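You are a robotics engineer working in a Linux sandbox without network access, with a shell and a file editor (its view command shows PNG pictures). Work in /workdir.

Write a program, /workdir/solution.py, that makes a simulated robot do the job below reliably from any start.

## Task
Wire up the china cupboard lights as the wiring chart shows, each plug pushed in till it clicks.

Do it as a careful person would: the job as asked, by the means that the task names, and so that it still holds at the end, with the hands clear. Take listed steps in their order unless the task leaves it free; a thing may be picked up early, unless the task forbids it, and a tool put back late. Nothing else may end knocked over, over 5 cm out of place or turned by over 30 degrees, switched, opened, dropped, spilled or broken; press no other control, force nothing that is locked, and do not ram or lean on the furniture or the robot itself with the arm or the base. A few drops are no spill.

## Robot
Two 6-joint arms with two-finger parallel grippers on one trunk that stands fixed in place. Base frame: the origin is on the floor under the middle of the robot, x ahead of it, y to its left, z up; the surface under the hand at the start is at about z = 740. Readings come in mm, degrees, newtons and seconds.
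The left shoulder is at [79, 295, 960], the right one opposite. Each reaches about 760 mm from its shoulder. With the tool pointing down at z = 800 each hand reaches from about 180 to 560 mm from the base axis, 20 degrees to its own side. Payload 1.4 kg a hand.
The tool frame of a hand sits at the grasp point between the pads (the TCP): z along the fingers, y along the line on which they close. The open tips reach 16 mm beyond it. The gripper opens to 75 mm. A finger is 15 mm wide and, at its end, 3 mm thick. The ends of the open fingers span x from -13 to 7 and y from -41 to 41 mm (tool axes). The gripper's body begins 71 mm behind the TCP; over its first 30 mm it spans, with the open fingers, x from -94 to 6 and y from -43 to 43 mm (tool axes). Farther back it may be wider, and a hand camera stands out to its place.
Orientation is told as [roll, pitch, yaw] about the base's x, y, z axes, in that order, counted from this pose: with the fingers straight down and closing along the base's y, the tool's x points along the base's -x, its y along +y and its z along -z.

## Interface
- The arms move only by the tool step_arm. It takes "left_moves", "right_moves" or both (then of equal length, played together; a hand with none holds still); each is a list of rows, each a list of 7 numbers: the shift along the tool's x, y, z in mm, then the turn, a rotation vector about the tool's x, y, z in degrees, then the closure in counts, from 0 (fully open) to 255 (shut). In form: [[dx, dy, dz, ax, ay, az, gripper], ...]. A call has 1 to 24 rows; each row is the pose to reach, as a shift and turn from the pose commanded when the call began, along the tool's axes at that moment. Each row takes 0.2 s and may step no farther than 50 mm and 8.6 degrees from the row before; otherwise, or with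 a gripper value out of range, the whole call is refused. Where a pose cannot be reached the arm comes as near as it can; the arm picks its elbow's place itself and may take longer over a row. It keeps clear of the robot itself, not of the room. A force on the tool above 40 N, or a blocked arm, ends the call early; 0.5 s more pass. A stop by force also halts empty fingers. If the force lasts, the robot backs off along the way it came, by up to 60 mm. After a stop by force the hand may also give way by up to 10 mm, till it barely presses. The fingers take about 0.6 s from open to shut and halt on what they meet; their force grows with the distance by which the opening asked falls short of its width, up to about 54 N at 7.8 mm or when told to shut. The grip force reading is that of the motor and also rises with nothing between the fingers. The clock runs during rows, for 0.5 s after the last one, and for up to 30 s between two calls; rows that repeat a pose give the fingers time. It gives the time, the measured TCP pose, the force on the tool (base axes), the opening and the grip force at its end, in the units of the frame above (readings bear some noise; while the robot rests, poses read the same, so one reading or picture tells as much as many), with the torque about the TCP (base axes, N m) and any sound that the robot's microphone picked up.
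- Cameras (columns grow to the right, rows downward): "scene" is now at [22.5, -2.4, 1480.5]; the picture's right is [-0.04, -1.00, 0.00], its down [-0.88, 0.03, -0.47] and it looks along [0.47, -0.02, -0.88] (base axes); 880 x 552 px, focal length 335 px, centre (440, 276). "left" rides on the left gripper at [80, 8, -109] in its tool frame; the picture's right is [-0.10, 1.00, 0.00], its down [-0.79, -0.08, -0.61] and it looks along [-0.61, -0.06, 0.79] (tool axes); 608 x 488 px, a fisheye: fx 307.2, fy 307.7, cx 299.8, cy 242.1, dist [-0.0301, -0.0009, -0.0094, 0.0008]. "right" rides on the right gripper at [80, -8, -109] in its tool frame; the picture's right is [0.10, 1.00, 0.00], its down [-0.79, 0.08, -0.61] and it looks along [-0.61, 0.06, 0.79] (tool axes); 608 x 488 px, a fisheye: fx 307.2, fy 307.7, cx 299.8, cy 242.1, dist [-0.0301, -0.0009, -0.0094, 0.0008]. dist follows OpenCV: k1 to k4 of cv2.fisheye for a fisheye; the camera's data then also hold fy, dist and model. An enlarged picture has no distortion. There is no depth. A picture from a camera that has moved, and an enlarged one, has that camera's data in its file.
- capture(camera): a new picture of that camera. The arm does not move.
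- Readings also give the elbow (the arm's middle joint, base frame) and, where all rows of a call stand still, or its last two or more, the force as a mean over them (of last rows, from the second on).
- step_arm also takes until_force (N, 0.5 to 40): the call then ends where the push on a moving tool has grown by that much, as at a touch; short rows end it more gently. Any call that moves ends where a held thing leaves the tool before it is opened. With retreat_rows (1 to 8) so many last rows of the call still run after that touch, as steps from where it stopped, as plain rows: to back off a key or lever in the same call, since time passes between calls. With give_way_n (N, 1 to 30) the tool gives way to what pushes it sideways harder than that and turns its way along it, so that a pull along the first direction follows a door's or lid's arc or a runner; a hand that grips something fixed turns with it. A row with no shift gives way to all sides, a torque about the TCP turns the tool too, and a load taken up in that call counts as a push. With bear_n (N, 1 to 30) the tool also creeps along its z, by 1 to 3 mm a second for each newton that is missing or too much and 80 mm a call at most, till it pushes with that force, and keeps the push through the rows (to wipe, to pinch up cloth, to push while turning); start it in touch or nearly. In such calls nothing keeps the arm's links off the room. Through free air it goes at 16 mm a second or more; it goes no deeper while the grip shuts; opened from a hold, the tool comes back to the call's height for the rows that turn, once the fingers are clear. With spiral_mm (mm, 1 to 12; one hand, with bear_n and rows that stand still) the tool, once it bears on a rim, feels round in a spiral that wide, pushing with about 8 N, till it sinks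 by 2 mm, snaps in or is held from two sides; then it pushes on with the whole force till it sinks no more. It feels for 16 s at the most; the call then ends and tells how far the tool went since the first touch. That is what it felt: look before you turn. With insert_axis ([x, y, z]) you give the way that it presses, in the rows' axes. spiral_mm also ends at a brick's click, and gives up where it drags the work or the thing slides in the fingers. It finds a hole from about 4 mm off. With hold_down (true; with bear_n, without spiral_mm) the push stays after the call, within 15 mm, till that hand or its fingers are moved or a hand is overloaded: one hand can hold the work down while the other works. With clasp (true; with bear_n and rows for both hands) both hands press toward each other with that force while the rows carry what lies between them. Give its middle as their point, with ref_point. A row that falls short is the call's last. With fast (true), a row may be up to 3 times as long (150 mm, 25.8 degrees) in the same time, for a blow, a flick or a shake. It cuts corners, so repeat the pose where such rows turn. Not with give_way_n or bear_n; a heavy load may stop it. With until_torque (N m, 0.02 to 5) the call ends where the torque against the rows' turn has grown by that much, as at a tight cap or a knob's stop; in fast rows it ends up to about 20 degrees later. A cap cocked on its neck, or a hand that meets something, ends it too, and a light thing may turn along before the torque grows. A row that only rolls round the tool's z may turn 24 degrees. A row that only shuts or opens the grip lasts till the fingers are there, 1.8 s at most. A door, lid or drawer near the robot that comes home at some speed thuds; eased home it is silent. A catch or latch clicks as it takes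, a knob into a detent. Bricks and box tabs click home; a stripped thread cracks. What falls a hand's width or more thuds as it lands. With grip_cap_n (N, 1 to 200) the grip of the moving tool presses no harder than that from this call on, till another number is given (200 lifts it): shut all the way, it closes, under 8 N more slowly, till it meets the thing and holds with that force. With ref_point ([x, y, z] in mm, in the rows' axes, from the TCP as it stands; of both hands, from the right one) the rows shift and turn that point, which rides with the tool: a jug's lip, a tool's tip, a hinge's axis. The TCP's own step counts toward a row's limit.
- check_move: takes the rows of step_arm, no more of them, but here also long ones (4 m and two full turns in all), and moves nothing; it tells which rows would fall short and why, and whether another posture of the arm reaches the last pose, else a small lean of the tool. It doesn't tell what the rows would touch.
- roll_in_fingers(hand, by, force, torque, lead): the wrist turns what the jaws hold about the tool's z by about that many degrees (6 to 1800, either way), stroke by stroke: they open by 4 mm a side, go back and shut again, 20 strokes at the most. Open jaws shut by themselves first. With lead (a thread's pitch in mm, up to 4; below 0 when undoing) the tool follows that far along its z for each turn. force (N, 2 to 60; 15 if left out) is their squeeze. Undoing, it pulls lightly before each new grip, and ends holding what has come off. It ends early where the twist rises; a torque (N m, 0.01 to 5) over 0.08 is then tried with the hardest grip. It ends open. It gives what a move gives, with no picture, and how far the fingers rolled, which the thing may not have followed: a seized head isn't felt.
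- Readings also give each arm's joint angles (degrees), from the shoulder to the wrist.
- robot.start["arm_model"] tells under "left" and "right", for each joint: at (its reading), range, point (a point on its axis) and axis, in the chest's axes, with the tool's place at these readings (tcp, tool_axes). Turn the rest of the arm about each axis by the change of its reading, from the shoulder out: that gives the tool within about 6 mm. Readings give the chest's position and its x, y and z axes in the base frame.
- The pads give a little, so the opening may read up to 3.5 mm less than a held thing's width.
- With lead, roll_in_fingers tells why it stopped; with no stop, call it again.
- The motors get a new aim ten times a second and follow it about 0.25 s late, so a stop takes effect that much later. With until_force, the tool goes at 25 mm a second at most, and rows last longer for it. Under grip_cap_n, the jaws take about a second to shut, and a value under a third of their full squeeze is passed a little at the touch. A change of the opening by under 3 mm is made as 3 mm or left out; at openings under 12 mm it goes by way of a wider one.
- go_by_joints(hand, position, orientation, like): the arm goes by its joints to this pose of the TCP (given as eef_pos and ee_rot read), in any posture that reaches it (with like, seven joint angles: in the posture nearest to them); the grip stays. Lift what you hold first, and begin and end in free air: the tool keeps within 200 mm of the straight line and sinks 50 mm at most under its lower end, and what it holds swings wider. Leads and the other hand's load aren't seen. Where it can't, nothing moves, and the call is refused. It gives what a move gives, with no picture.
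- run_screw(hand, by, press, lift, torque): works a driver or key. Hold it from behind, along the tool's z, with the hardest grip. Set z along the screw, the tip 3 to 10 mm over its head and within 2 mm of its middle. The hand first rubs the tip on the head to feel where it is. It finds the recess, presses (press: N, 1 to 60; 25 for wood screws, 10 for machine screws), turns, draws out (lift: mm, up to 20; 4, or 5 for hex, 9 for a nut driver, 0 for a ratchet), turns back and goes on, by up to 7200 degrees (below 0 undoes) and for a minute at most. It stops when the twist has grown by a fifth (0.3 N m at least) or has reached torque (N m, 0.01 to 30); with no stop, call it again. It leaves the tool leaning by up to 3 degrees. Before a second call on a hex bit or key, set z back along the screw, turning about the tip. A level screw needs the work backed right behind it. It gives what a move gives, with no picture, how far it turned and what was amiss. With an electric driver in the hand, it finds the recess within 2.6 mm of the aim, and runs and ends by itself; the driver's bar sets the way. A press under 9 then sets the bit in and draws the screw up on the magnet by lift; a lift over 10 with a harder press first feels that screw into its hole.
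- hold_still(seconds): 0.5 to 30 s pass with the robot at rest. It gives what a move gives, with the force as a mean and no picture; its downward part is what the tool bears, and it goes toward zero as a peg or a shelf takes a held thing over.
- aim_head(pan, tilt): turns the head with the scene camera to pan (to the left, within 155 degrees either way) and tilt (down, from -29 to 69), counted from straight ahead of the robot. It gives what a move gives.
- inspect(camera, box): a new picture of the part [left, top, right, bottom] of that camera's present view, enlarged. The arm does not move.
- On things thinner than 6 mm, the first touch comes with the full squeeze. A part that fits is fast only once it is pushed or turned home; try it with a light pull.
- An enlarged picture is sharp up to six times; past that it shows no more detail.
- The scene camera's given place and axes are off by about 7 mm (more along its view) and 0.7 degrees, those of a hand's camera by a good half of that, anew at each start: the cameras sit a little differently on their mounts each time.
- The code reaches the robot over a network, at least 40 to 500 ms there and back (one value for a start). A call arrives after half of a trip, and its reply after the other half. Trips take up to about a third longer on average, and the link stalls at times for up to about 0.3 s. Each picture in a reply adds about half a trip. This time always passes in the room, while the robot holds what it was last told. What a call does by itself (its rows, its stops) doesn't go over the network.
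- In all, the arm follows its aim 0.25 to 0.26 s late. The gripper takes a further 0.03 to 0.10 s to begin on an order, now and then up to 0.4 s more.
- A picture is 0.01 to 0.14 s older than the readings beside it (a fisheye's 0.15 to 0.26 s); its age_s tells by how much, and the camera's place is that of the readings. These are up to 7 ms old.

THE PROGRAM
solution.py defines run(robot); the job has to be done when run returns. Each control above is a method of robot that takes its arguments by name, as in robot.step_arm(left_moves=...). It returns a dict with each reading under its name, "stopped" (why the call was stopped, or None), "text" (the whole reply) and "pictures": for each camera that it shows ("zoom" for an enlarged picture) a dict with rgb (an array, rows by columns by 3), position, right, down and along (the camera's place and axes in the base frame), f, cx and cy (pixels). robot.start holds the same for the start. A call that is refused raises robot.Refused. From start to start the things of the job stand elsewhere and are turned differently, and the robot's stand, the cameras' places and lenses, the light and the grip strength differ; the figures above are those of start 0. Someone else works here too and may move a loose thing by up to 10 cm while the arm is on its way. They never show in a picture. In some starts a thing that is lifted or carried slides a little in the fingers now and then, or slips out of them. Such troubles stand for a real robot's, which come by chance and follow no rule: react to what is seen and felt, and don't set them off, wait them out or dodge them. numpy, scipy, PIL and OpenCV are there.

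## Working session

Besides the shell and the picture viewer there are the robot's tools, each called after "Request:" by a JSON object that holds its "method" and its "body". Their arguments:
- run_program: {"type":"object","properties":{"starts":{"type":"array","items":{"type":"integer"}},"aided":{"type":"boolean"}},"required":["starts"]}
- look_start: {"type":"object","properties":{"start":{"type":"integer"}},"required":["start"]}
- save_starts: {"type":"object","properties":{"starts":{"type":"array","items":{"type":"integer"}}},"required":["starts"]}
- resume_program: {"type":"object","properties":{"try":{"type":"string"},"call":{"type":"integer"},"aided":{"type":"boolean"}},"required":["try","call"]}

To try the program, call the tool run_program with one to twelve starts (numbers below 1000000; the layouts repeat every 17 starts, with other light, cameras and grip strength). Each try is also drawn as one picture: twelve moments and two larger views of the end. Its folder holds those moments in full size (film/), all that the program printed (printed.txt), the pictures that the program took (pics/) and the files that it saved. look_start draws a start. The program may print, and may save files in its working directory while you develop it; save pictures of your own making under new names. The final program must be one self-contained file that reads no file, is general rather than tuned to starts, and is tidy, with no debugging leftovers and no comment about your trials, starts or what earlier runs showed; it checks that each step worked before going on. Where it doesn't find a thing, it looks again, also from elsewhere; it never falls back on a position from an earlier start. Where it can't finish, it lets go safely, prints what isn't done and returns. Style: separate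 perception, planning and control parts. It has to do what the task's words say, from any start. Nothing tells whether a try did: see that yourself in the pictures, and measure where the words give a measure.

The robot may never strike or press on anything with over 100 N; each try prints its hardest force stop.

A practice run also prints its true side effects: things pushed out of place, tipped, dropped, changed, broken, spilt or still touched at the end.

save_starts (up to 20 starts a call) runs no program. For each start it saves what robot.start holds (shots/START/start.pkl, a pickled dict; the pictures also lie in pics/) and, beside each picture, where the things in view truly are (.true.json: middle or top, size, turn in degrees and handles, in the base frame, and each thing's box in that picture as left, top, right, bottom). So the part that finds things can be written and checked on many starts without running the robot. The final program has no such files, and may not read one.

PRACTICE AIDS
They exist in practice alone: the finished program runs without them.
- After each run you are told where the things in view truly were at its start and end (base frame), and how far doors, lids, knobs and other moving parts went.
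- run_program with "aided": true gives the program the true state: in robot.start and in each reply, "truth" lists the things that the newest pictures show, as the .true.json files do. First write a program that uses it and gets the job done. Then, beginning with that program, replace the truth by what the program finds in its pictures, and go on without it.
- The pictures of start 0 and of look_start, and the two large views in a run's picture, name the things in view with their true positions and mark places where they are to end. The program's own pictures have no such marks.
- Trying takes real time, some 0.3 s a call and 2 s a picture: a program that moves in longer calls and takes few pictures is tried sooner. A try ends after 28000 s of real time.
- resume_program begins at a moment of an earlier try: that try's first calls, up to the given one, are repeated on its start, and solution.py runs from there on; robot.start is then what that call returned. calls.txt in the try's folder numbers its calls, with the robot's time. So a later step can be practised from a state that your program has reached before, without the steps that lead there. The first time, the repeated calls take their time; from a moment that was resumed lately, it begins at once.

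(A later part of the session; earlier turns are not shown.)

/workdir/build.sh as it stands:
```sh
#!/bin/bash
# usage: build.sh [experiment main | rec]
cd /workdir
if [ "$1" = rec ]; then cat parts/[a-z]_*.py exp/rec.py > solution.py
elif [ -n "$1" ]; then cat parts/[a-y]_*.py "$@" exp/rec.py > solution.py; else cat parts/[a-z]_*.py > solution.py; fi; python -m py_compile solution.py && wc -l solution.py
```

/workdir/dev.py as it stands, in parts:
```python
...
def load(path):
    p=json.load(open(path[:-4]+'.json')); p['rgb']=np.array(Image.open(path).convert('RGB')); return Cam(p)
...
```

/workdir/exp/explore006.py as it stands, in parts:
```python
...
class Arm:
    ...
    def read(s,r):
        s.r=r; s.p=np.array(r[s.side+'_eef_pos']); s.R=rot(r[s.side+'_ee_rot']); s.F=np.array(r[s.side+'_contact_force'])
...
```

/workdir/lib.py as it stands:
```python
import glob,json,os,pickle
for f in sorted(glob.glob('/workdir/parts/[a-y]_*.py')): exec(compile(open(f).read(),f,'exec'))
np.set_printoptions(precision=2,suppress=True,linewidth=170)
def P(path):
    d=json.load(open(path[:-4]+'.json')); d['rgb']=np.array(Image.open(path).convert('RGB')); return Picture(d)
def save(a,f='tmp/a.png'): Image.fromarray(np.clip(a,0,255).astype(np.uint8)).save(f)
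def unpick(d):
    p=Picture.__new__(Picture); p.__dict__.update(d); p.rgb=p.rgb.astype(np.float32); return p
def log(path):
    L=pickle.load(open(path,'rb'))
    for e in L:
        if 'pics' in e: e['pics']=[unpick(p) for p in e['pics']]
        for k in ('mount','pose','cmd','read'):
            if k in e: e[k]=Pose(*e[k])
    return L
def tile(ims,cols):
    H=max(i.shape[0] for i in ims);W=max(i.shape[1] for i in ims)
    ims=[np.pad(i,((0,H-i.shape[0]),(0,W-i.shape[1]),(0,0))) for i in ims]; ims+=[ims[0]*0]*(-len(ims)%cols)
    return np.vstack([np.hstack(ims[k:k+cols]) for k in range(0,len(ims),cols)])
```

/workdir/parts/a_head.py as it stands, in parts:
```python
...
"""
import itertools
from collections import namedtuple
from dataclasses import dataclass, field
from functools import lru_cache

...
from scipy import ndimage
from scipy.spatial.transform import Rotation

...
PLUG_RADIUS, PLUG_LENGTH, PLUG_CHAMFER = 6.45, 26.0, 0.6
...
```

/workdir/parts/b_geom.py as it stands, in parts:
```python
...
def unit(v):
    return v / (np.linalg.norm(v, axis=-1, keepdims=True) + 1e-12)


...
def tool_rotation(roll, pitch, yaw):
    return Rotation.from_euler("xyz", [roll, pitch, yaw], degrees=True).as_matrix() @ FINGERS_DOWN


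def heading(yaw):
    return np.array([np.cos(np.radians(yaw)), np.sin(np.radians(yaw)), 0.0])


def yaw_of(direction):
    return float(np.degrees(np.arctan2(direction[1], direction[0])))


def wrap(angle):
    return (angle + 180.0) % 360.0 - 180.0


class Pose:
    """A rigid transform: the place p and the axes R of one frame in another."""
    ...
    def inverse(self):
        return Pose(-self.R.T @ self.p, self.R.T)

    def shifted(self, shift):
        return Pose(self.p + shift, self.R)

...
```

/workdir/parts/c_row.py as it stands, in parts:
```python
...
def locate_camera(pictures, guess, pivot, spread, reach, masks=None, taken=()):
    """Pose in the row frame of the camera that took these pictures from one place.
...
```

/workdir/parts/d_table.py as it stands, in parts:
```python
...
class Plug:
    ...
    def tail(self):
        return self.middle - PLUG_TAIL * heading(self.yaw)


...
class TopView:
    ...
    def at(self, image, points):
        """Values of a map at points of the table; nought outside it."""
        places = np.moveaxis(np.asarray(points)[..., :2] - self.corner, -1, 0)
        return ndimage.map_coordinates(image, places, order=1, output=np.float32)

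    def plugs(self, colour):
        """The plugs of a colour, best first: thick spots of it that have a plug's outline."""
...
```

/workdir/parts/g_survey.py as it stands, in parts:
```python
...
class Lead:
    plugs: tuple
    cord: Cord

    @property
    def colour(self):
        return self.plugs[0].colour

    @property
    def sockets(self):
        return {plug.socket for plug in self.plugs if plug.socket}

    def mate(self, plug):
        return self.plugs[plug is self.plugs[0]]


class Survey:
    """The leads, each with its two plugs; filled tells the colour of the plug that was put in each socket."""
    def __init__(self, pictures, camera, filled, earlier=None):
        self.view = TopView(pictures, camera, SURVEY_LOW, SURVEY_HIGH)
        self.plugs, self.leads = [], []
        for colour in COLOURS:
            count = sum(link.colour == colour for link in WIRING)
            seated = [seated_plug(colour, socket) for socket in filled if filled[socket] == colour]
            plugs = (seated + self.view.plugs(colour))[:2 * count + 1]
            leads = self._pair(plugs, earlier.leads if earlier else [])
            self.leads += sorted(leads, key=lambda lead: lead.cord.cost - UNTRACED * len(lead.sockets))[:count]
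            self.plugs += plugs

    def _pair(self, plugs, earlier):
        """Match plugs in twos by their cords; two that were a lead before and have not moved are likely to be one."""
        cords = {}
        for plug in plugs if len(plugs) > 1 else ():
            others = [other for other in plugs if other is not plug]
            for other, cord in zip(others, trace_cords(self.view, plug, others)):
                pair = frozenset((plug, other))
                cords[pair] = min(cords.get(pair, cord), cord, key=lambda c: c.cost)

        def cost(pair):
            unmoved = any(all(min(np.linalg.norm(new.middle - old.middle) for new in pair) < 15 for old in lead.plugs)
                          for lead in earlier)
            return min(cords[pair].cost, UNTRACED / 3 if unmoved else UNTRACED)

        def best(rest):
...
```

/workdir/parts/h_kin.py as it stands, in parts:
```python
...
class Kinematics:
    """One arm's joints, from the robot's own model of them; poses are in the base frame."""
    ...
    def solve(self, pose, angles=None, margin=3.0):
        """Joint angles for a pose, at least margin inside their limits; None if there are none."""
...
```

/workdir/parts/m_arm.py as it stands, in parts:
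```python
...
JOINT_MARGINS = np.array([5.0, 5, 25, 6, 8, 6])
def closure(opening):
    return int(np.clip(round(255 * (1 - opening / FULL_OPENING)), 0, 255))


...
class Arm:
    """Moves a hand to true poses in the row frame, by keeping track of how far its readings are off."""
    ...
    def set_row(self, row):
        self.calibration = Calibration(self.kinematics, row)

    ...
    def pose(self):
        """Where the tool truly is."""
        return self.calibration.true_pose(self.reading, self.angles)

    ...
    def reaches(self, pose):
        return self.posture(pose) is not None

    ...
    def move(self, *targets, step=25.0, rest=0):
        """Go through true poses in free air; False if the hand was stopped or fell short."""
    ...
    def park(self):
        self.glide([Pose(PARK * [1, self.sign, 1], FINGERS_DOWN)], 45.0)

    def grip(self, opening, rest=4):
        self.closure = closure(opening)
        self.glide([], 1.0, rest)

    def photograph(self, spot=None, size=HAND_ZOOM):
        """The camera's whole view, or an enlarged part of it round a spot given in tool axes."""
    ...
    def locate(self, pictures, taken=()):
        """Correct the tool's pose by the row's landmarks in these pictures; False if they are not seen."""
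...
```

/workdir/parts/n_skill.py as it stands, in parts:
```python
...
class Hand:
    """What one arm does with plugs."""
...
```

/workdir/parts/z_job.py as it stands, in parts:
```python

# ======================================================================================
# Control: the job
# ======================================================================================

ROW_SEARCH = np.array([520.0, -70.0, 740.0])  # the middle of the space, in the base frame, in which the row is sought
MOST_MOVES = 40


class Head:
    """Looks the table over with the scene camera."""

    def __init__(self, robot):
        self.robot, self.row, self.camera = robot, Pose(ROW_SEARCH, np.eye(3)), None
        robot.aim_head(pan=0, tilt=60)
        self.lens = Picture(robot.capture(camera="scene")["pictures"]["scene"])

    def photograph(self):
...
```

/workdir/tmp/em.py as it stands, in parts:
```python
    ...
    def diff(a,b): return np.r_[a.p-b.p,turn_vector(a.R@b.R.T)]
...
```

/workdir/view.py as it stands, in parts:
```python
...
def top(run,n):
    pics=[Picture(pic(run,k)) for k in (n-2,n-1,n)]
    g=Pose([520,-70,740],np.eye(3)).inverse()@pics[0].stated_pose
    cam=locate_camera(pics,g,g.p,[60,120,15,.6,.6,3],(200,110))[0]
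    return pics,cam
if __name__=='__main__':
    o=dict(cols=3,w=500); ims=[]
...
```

View /workdir/start0/pics/000_scene.png

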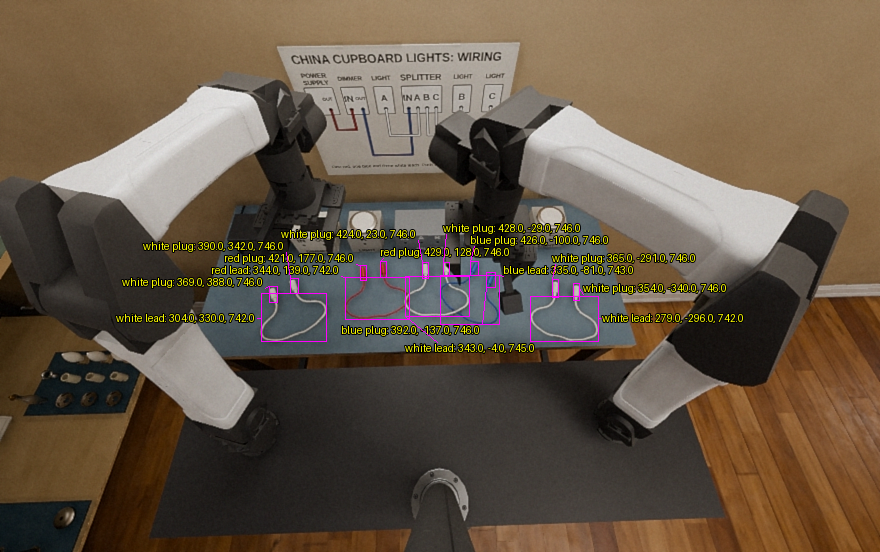

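```bash
cd /workdir && python view.py 018_0:s7,s44,s80,s99,s177 018_4:s7 cols=2 w=760; grep -h -E "SURVEY|MOVE|SETBACK|END" runs/018_start4/printed.txt | cut -c1-200 | head -20
```

```text
SURVEY 7 r6[-73,224,-12 -83,173,-14] b6[-81,-197,-26 -60,-153,-26] w6[-61,-324,-14 -49,-275,-14] w7[-151,362,10 -159,411,10] w9[-57,124,-10 -67,75,-10]
MOVE right white [ -61.9 -324.2] (-36.0, 0) ('light C', 'C') None
SURVEY 46 r6[-83,173,-14 -73,224,-12] b6[-81,-197,-26 -60,-153,-26] w7[lC -50,-275,-16] w7[-151,362,10 -159,411,10] w9[-67,75,-10 -57,124,-10]
MOVE right white [ -50.  -275.3] (-36.0, 0) ('splitter', 'C') None
SETBACK 66 the plug sits badly in the fingers
SURVEY 73 r6[-83,173,-14 -73,224,-12] b6[-81,-197,-26 -60,-153,-26] w8[lC -48,-273,-16] w7[-151,362,10 -159,411,10] w9[-67,75,-10 -57,124,-10]
MOVE right white [ -48.9 -273.1] (-36.0, 12) ('splitter', 'C') None
SURVEY 109 r6[-83,173,-14 -73,224,-12] b11[-60,-153,-26 -81,-197,-26] w7[-151,362,10 -159,411,10] w9[-67,75,-10 -57,124,-10]
MOVE left red [-83.9 173.8] (-36.0, 0) ('dimmer', 'IN') None
SETBACK 134 the plug sits badly in the fingers
SURVEY 141 r6[-73,224,-12 -83,171,-16] b11[-60,-153,-26 -81,-197,-26] w7[-151,362,10 -160,411,10] w10[-67,75,-10 -57,124,-12]
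MOVE left white [-57.6 124.2] (-36.0, 0) ('splitter', 'B') None
SURVEY 171 r6[-73,224,-12 -96,181,-14] b12[-60,-153,-26 -81,-197,-26] w9[sB -70,27,74] w7[-151,362,10 -160,411,10]
MOVE right white [-70.6  27.5] (-36.0, 0) ('light B', 'B') None
SETBACK 182 the labels round the socket are not seen
SURVEY 193 r6[-73,224,-12 -96,181,-14] b18[-75,-195,-24 -50,-150,-20] w12[sB -81,-141,44] w7[-151,362,10 -160,411,10]
MOVE right white [ -81.7 -142. ] (-36.0, 0) ('light B', 'B') None
SETBACK 205 the plug sits badly in the fingers
SURVEY 216 r6[-73,224,-12 -96,181,-14] b15[-75,-204,-28 -48,-147,-18] w125[sB -91,-147,22] w7[-151,362,10 -160,411,10]
MOVE right white [ -91.9 -148. ] (-36.0, 12) ('light B', 'B') None
```

View /workdir/tmp/a.png

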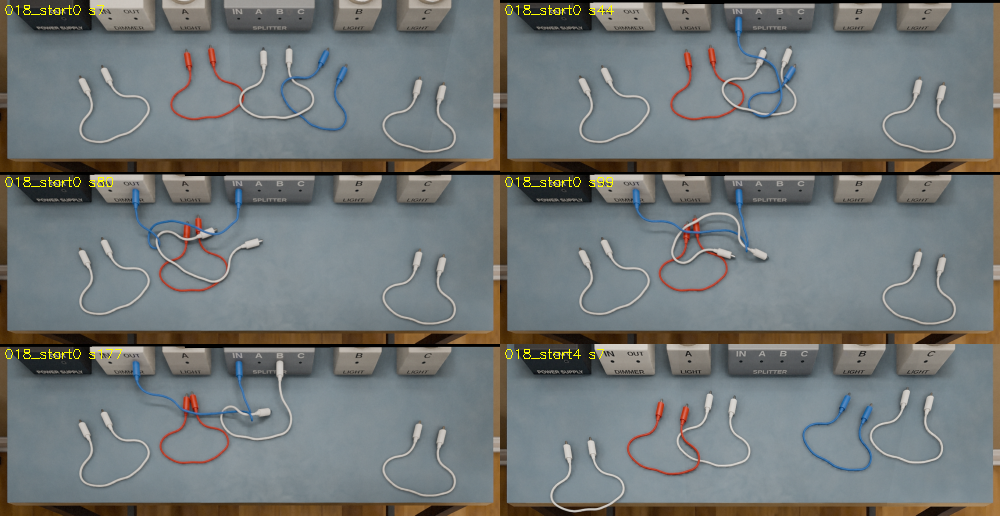

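```bash
cd /workdir && cat > tmp/r.py <<'E'
exec(open('lib.py').read())
st=pickle.load(open('shots/0/start.pkl','rb'))
chest=Pose(st["chest position"], np.array(st["chest axes"]).T)
K=Kinematics(st['arm_model']['left'],chest); print(K.limits)
for z in (756,960):
  for x in (200,260,320,400):
    out=[]
    for yaw,pitch in ((90,0),(-90,0),(-90,-15),(-90,-30),(90,15),(90,30)):
        ok=[y for y in range(-400,700,20) if K.solve(Pose([x,y,z],tool_rotation(0,pitch,yaw)),margin=JOINT_MARGINS) is not None]
        segs=[]
        for y in ok:
            if segs and y-segs[-1][1]==20: segs[-1][1]=y
            else: segs.append([y,y])
        out.append(f'{yaw},{pitch}:{segs}')
    print(z,x,*out)
for s in range(17):
    t=json.load(open(glob.glob(f'shots/{s}/pics/*scene*.true.json')[0]))
    t=t if isinstance(t,list) else list(t.values())[0]
    if s==0: print(t[0])
E
python tmp/r.py
```

```text
[[-148.  -88.    2.  -88.    2. -118.]
 [ 173.  118.  175.   88.  178.  118.]]
756 200 90,0:[[420, 680]] -90,0:[[-160, 180]] -90,-15:[[-220, 120]] -90,-30:[[-280, 40]] 90,15:[[360, 680]] 90,30:[[320, 620]]
756 260 90,0:[[180, 180], [320, 680]] -90,0:[[-140, 280], [420, 420]] -90,-15:[[-200, 200], [360, 360]] -90,-30:[[-260, 140], [300, 320]] 90,15:[[280, 680]] 90,30:[[220, 600]]
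756 320 90,0:[[160, 680]] -90,0:[[-100, 440]] -90,-15:[[-180, 400]] -90,-30:[[-240, 340]] 90,15:[[120, 640]] 90,30:[[100, 580]]
756 400 90,0:[[120, 660]] -90,0:[[-60, 480]] -90,-15:[[-120, 420]] -90,-30:[[-180, 360]] 90,15:[[100, 600]] 90,30:[[60, 520]]
960 200 90,0:[[200, 640]] -90,0:[[-40, 400]] -90,-15:[[-160, 320]] -90,-30:[[-220, 260]] 90,15:[[180, 500]] 90,30:[[140, 300]]
960 260 90,0:[[180, 620]] -90,0:[[-20, 420]] -90,-15:[[-140, 360]] -90,-30:[[-200, 320]] 90,15:[[140, 480]] 90,30:[[120, 360]]
960 320 90,0:[[160, 580]] -90,0:[[20, 440]] -90,-15:[[-100, 400]] -90,-30:[[-180, 340]] 90,15:[[120, 460]] 90,30:[[100, 360]]
960 400 90,0:[[120, 500]] -90,0:[[100, 480]] -90,-15:[[-20, 420]] -90,-30:[[-100, 320]] 90,15:[[100, 400]] 90,30:[[60, 340]]Traceback (most recent call last):
  File "/workdir/tmp/r.py", line 19, in <module>
    if s==0: print(t[0])
                   ~^^^
TypeError: 'float' object is not subscriptable
```

```bash
cd /workdir && cat > exp/lift1.py <<'E'

def setup(robot):
    filled={}
    arms=[Arm(robot,side) for side in ("left","right")]
    hands={arm:Hand(arm,filled) for arm in arms}
    for arm in arms: arm.park()
    head=Head(robot); survey=head.survey(filled,None)
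    for arm in arms: arm.set_row(head.row)
    return filled,arms,hands,head,survey
def show(robot,survey):
    print("SURVEY",robot.n,*["%s%d[%s]"%(l.colour[0],l.cord.cost," ".join("%d,%d,%d"%(*p.middle[:2],p.yaw) for p in l.plugs)) for l in survey.leads])
def cord_middle(lead):
    p=lead.cord.path; m=len(p)//2; t=p[m+4]-p[m-4]
    return np.r_[p[m],0.0], yaw_of(t)
def run(robot):
    filled,arms,hands,head,survey=setup(robot); show(robot,survey)
    L,R=arms
    for y in (330,200,60):
        L.move(Pose([-110,y,90],tool_rotation(0,-36,0)),step=45); print(L.locate([L.photograph()]),L.surprise)
    def side(): R.photograph(); return robot.n
    def lift(lead,sign,ty,variant):
        m,yaw=cord_middle(lead); yaw=yaw if sign*yaw>0 else wrap(yaw+180)
        g=Pose(m+16*Z,tool_rotation(0,0,yaw)); print('cord',m,yaw,L.reaches(g))
        L.closure=closure(30)
        L.move(g.shifted(120*Z),step=45); L.move(g.shifted(15*Z),step=20)
        for dz in (4,0,-4,-8):
            L.move(g.shifted(dz*Z),step=4); print('  down',dz,L.pose.p-g.p,L.force)
        L.grip(0,rest=5); print('  width',L.opening)
        R.move(Pose([-130,m[1]-330,110],tool_rotation(0,-45,90)),step=45)
        ahead=unit(np.mean([p.middle for p in lead.plugs],axis=0)*[1,1,0]-m)
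        ns=[]
        for h,f in ((60,10),(120,40),(180,70),(230,70)):
            L.move(g.shifted(h*Z+f*ahead),step=15); ns.append(side())
        Rl=tool_rotation(0,0,sign*90)
        path={0:[(-110,215),(-110,170),(-130,130),(-170,90),(-205,45),(-215,18)],
              1:[(-140,215),(-140,160),(-170,110),(-200,60),(-215,18)]}[variant]
        for x,z in path:
            L.move(Pose([x,ty,z],Rl),step=12); ns.append(side())
        print('  width',L.opening,ns)
        L.grip(25); L.move(L.pose.shifted(110*Z),step=20); L.park(); R.park()
    w1=max((l for l in survey.leads if l.colour=='white'),key=lambda l:l.plugs[0].middle[1])
    lift(w1,1,400,0); survey=head.survey(filled,survey); show(robot,survey)
    w1=max((l for l in survey.leads if l.colour=='white'),key=lambda l:l.plugs[0].middle[1])
    lift(w1,1,440,1); survey=head.survey(filled,survey); show(robot,survey)
    red=next(l for l in survey.leads if l.colour=='red')
    lift(red,-1,250,0); survey=head.survey(filled,survey); show(robot,survey)
E
./build.sh exp/lift1.py
```

```text
1479 solution.py
```

Request:
{"method": "run_program", "body": {"starts": [0]}}

```text
start 0: the program crashed; ended at 5 s after 2 calls; force stops 0; side effects: none; picture: runs/019_start0/film.png
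truly, at the start (base frame, mm): red lead middle [344.0, 139.0, 742.0]; red plug middle [421.0, 177.0, 746.0], turned -80.0 degrees; red plug middle [429.0, 128.0, 746.0], turned -81.0 degrees; blue lead middle [335.0, -81.0, 743.0]; blue plug middle [426.0, -100.0, 746.0], turned -116.0 degrees; blue plug middle [392.0, -137.0, 746.0], turned -116.0 degrees; white lead middle [304.0, 330.0, 742.0]; white plug middle [369.0, 388.0, 746.0], turned -65.0 degrees; white plug middle [390.0, 342.0, 746.0], turned -65.0 degrees; white lead middle [343.0, -4.0, 745.0]; white plug middle [424.0, 23.0, 746.0], turned -88.0 degrees; white plug middle [428.0, -29.0, 746.0], turned -91.0 degrees; white lead middle [279.0, -296.0, 742.0]; white plug middle [365.0, -291.0, 746.0], turned -103.0 degrees; white plug middle [354.0, -340.0, 746.0], turned -103.0 degrees
truly, at the end (base frame, mm): red lead middle [344.0, 139.0, 742.0]; red plug middle [421.0, 177.0, 746.0], turned -80.0 degrees; red plug middle [429.0, 128.0, 746.0], turned -81.0 degrees; blue lead middle [335.0, -81.0, 743.0]; blue plug middle [426.0, -100.0, 746.0], turned -116.0 degrees; blue plug middle [392.0, -137.0, 746.0], turned -116.0 degrees; white lead middle [304.0, 330.0, 742.0]; white plug middle [369.0, 388.0, 746.0], turned -65.0 degrees; white plug middle [390.0, 342.0, 746.0], turned -65.0 degrees; white lead middle [343.0, -4.0, 745.0]; white plug middle [424.0, 23.0, 746.0], turned -88.0 degrees; white plug middle [428.0, -29.0, 746.0], turned -91.0 degrees; white lead middle [279.0, -296.0, 742.0]; white plug middle [365.0, -291.0, 746.0], turned -103.0 degrees; white plug middle [354.0, -340.0, 746.0], turned -103.0 degrees
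Traceback (most recent call last):
  File "solution.py", line 1479, in run
    _run(Tape(robot))
    ~~~~^^^^^^^^^^^^^
  File "solution.py", line 1408, in run
    filled,arms,hands,head,survey=setup(robot); show(robot,survey)
                                  ~~~~~^^^^^^^
  File "solution.py", line 1399, in setup
    head=Head(robot); survey=head.survey(filled,None)
         ^^^^
NameError: name 'Head' is not defined. Did you mean: 'Lead'?
```

```bash
cd /workdir && python - <<'E'
s=open('parts/z_job.py').read()
i=s.index('class Head:'); j=s.index('def run(robot):')
open('parts/l_head.py','w').write('''

# ======================================================================================
# Control: the head
# ======================================================================================

ROW_SEARCH = np.array([520.0, -70.0, 740.0])  # the middle of the space, in the base frame, in which the row is sought


'''+s[i:j].rstrip()+'\n')
s=s[:i]+s[j:]
s=s.replace('ROW_SEARCH = np.array([520.0, -70.0, 740.0])  # the middle of the space, in the base frame, in which the row is sought\n','')
open('parts/z_job.py','w').write(s)
E
./build.sh exp/lift1.py
```

```text
1520 solution.py
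```

Request:
{"method": "run_program", "body": {"starts": [0]}}

```text
start 0: the program ran to its end; ended at 183 s after 116 calls; force stops 0; side effects: none; picture: runs/020_start0/film.png
truly, at the start (base frame, mm): red lead middle [344.0, 139.0, 742.0]; red plug middle [421.0, 177.0, 746.0], turned -80.0 degrees; red plug middle [429.0, 128.0, 746.0], turned -81.0 degrees; blue lead middle [335.0, -81.0, 743.0]; blue plug middle [426.0, -100.0, 746.0], turned -116.0 degrees; blue plug middle [392.0, -137.0, 746.0], turned -116.0 degrees; white lead middle [304.0, 330.0, 742.0]; white plug middle [369.0, 388.0, 746.0], turned -65.0 degrees; white plug middle [390.0, 342.0, 746.0], turned -65.0 degrees; white lead middle [343.0, -4.0, 745.0]; white plug middle [424.0, 23.0, 746.0], turned -88.0 degrees; white plug middle [428.0, -29.0, 746.0], turned -91.0 degrees; white lead middle [279.0, -296.0, 742.0]; white plug middle [365.0, -291.0, 746.0], turned -103.0 degrees; white plug middle [354.0, -340.0, 746.0], turned -103.0 degrees
truly, at the end (base frame, mm): red lead middle [323.0, 262.0, 742.0]; red plug middle [405.0, 280.0, 747.0], turned -92.0 degrees; red plug middle [409.0, 229.0, 747.0], turned -100.0 degrees; blue lead middle [335.0, -81.0, 743.0]; blue plug middle [426.0, -100.0, 746.0], turned -116.0 degrees; blue plug middle [392.0, -137.0, 746.0], turned -116.0 degrees; white lead middle [321.0, 455.0, 742.0]; white plug middle [400.0, 471.0, 747.0], turned -95.0 degrees; white plug middle [410.0, 427.0, 747.0], turned -97.0 degrees; white lead middle [343.0, -4.0, 744.0]; white plug middle [425.0, 25.0, 747.0], turned -87.0 degrees; white plug middle [428.0, -29.0, 747.0], turned -91.0 degrees; white lead middle [279.0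, -296.0, 742.0]; white plug middle [365.0, -291.0, 746.0], turned -103.0 degrees; white plug middle [354.0, -340.0, 746.0], turned -103.0 degrees
SURVEY 7 r10[-61,166,10 -53,117,10] b8[-91,-147,-26 -58,-110,-26] w6[-129,-349,-14 -118,-301,-12] w6[-114,377,26 -93,332,26] w7[-54,-39,0 -59,12,0]
True [ 8.5 -4.6 -7.4  0.6]
True [ 0.9  2.9 -2.1  0.5]
True [0.6 3.1 0.  0.5]
cord [-213.1  298.7    0. ] 109.62479800816737 False
  down 4 [1.4 2.1 4.5] [-0.2 -1.   2.2]
  down 0 [1.4 1.6 3.8] [-1.2  1.4  8. ]
  down -4 [1.3 1.5 3.1] [-2.8  1.9 16.2]
  down -8 [1.3 1.3 2.3] [-4.4  3.8 25.4]
  width 1.9
  width 1.5 [23, 25, 27, 29, 31, 33, 35, 37, 39, 41]
SURVEY 48 r10[-62,166,10 -53,117,10] b8[-58,-110,-26 -91,-147,-26] w6[-82,435,6 -72,383,-4] w6[-129,-350,-14 -118,-301,-12] w8[-54,-39,0 -58,12,0]
cord [-204.6  396.1    0. ] 94.49828563112794 True
  down 4 [0.6 0.1 6.5] [-0.2  0.6  0.4]
  down 0 [ 0.8 -0.2  3.4] [-0.5 -0.2  3.9]
  down -4 [ 0.8 -0.2  2.9] [-2.  -0.6  8.6]
  down -8 [0.6 0.1 2.4] [-0.9  0.2 13. ]
  width 2.3
  width 2.3 [58, 60, 62, 64, 66, 68, 70, 72, 74]
SURVEY 81 r9[-62,166,10 -53,117,10] b8[-58,-110,-26 -91,-147,-26] w6[-83,460,-4 -73,417,-8] w6[-129,-350,-14 -118,-301,-12] w8[-54,-39,0 -58,12,0]
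cord [-178.1  118.7    0. ] -83.74901249474293 True
  down 4 [ 1.4 -1.1  6.9] [0.1 0.1 0.1]
  down 0 [ 0.4 -1.6  2.7] [-1.6  1.   1. ]
  down -4 [ 1.1 -0.7  2.1] [-1.3  0.4  5.5]
  down -8 [ 0.9 -1.   1.9] [-1.   0.1  7.6]
  width 2.3
  width 2.3 [91, 93, 95, 97, 99, 101, 103, 105, 107, 109]
SURVEY 116 r6[-74,219,-10 -78,270,-2] b8[-58,-110,-26 -91,-147,-26] w6[-83,460,-4 -73,417,-8] w6[-129,-350,-14 -118,-301,-12] w8[-54,-39,0 -58,14,4]
```

```bash
cd /workdir && python view.py 020_0:s7,s48,s81,s116 cols=2 w=700 && cp tmp/a.png tmp/b.png && python view.py 020_0:91,93,95,97,99,101,103,105,107,109 cols=5 w=300
```

```text
(no output)
```

View /workdir/tmp/b.png

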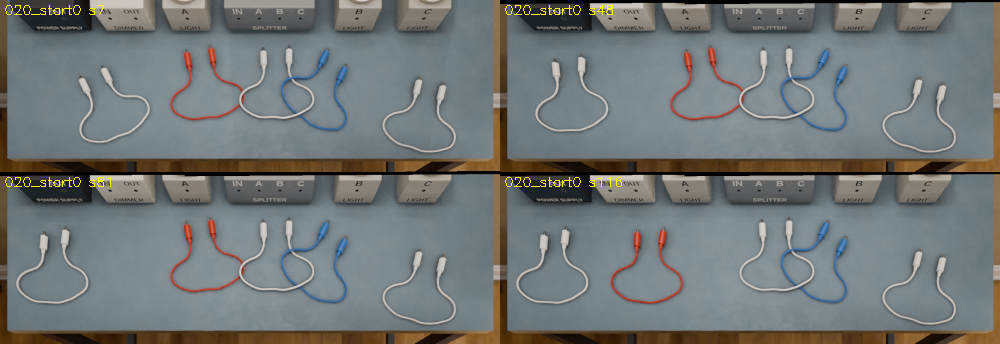

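View /workdir/tmp/a.png

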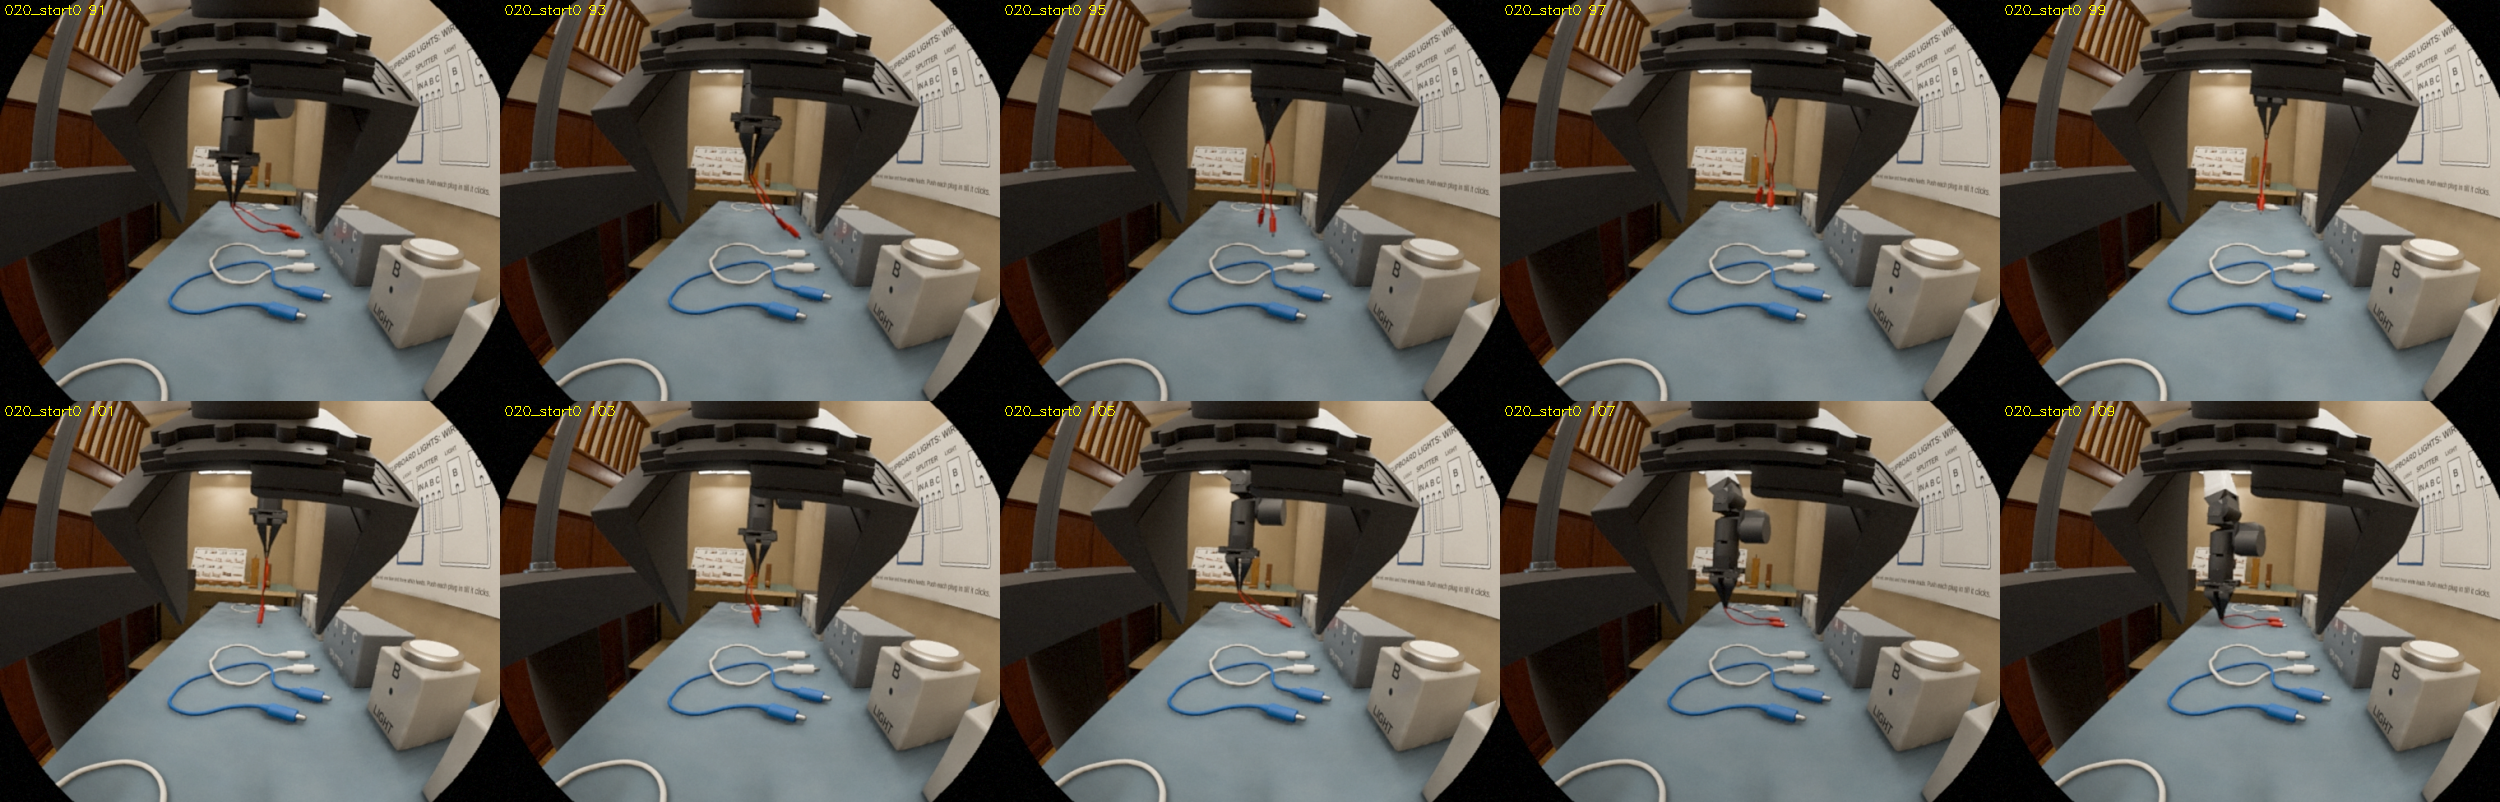

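```bash
cd /workdir && ls runs/005_start0/pics | head -20; cat t_trace.py | head -30; ls -la tmp/views.pkl
```

```text
000_left.json
000_left.png
000_right.json
000_right.png
000_scene.json
000_scene.png
003_scene.json
003_scene.png
004_zoom.json
004_zoom.png
005_zoom.json
005_zoom.png
006_zoom.json
006_zoom.png
007_left.json
007_left.png
008_right.json
008_right.png
from lib import *
import time
rows=[]
for s in [0,1,2,3,5,6,7,8,9,10,11,12]:
    pics=[P(f) for f in sorted(glob.glob(f'runs/005_start{s}/pics/*zoom.png'))]
    row=Pose([530,-80,740],np.eye(3))
    g=row.inverse()@pics[0].stated_pose
    cam,cov,good=locate_camera(pics,g,g.p,[60,120,15,.6,.6,3],(200,110))
    tv=TopView(pics,cam,(-340,-480),(20,580))
    im=(tv.rgb*(0.7+0.6*tv.table[...,None])).clip(0,255).astype(np.uint8).copy()
    out=[]; t=time.time()
    for c in COLOURS:
        pl=sorted(tv.plugs(c),key=lambda p:-p.middle[1])
        for p in pl[::2]:
            o=[q for q in pl if q is not p]; cs=sorted(trace_cords(tv,p,o),key=lambda c:c.cost)
            out.append('%s %.0f/%.0f L%d'%(c[0],cs[0].cost,cs[1].cost if len(cs)>1 else 0,len(cs[0].path)*4))
            for q in cs[0].path: cv2.circle(im,tuple(np.round(q-tv.corner).astype(int)[::-1]),1,(0,200,0),-1)
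        out.append('n%d %.2f'%(len(pl),min(p.score for p in pl)))
    tb=np.argwhere(tv.table)
    print(s,out,tb.min(0)+tv.corner,tb.max(0)+tv.corner,round(time.time()-t,1))
    rows.append(cv2.resize(im[::-1,::-1],None,fx=.62,fy=.62,interpolation=cv2.INTER_AREA))
save(tile(rows,3))
-rw-r--r-- 1 agent agent 59040 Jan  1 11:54 tmp/views.pkl
```

```bash
cd /workdir && python - <<'E'
s=open('parts/g_survey.py').read()
s=s.replace('''    plugs: tuple
    cord: Cord

''','''    plugs: tuple
    cord: Cord
    covers: list = field(default_factory=list)  # the leads that lie across it

''')
s=s.replace('''    def mate(self, plug):
        return self.plugs[plug is self.plugs[0]]
''','''    @cached_property
    def line(self):
        """Points a millimetre apart along the whole lead, from one plug's front to the other's."""
        path = self.cord.path
        first, last = sorted(self.plugs, key=lambda plug: np.linalg.norm(plug.tail[:2] - path[0]))
        fronts = [(plug.middle + PLUG_LENGTH / 2 * heading(plug.yaw))[:2] for plug in (first, last)]
        corners = np.vstack([fronts[0], path, fronts[1]])
        lengths = np.r_[0, np.cumsum(np.linalg.norm(np.diff(corners, axis=0), axis=1))]
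        return np.stack([np.interp(np.arange(lengths[-1]), lengths, values) for values in corners.T], axis=1)

    def mate(self, plug):
        return self.plugs[plug is self.plugs[0]]
''')
s=s.replace('''            self.plugs += plugs

''','''            self.plugs += plugs
        for a, b in itertools.combinations(self.leads, 2):
            self._cross(a, b)

    def _cross(self, a, b):
        """Where two leads cross, the one whose colour is broken lies under the other."""
        gaps = distance.cdist(a.line, b.line)
        labels, count = ndimage.label(gaps < 2.5, np.ones((3, 3)))
        for places in ndimage.minimum_position(gaps, labels, range(1, count + 1)):
            shown = [self.view.at(self.view.masks[lead.colour], lead.line[max(k - 5, 0):k + 6]).min()
                     for lead, k in zip((a, b), places)]
            if abs(shown[0] - shown[1]) > 0.2:
                under, over = (a, b) if shown[0] < shown[1] else (b, a)
                under.covers.append(over)

''')
open('parts/g_survey.py','w').write(s)
s=open('parts/a_head.py').read()
s=s.replace('from functools import lru_cache','from functools import cached_property, lru_cache').replace('from scipy.spatial.transform','from scipy.spatial import distance\nfrom scipy.spatial.transform').replace('import itertools\n','import heapq\nimport itertools\n')
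open('parts/a_head.py','w').write(s)
s=open('parts/g_survey.py').read().replace('distance.cdist','cdist'); open('parts/g_survey.py','w').write(s)
s=open('parts/a_head.py').read().replace('from scipy.spatial import distance','from scipy.spatial.distance import cdist'); open('parts/a_head.py','w').write(s)
E
cat > tmp/ou.py <<'E'
exec(open('view.py').read().split("if __name__")[0])
rows=[]; out=[]
for s in [0,1,2,3,5,6,7,8,9,10,11,12,4,15]:
    if s in (4,15): pics,cam=top(f'018_start{s}',7)
    else:
        pics=[P(f) for f in sorted(glob.glob(f'runs/005_start{s}/pics/*zoom.png'))]
        g=Pose([530,-80,740],np.eye(3)).inverse()@pics[0].stated_pose
        cam=locate_camera(pics,g,g.p,[60,120,15,.6,.6,3],(200,110))[0]
    sv=Survey(pics,cam,{}); out.append((s,pics[0].stated_pose@cam.inverse(),sv))
    L=sorted(sv.leads,key=lambda l:-l.line[:,1].mean())
    print(s,*['%s(%d..%d)<%s'%(l.colour[0],l.line[:,1].max(),l.line[:,1].min(),''.join(c.colour[0] for c in l.covers)) for l in L])
    im=255*(sv.view.rgb/255)**0.75; im=np.ascontiguousarray(im[::-1,::-1][:330]); cv2.putText(im,str(s),(5,25),0,1,(255,255,0),2)
    rows.append(cv2.resize(im,None,fx=.6,fy=.6,interpolation=cv2.INTER_AREA))
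save(tile(rows,3))
import pickle
for o in out: o[2].view.rgb=None
pickle.dump(out,open('tmp/surveys.pkl','wb'))
E
python tmp/ou.py
```

```text
0 w(386..246)< r(200..53)<ww w(60..-88)<b b(-25..-155)<w w(-231..-376)<
1 w(443..302)< r(236..93)<w w(143..-4)<r b(-35..-173)< w(-245..-392)<
2 w(428..280)< r(226..78)<w w(98..-49)<r b(-120..-268)< w(-308..-456)<
3 w(448..311)< r(285..149)< w(20..-126)<b b(-52..-189)<w w(-216..-362)<
5 w(451..306)< r(268..126)< w(15..-130)<bb b(-39..-177)< w(-192..-336)<
6 w(420..278)<r r(326..186)<w w(34..-110)<b b(-28..-168)<w w(-306..-453)<
7 w(433..286)< r(205..63)< w(4..-143)<bb b(-18..-166)< w(-195..-332)<
8 w(344..204)< r(249..100)< w(42..-106)<b b(-83..-229)<w w(-190..-337)<bb
9 w(453..307)< r(255..107)< w(84..-51)<bb b(56..-88)< w(-196..-344)<
10 w(532..396)< r(270..123)< w(152..4)< b(-29..-169)< w(-206..-347)<
11 w(463..320)< r(296..153)< w(170..22)< b(43..-94)<ww w(-247..-393)<
12 w(499..360)< r(361..219)< w(-9..-133)<b b(-77..-224)<ww w(-169..-306)<b
4 w(446..297)< r(288..144)< w(187..41)<rr b(-68..-205)< w(-205..-351)<
15 w(493..346)< r(265..124)< w(31..-111)<bb b(-76..-200)< w(-291..-440)<
```

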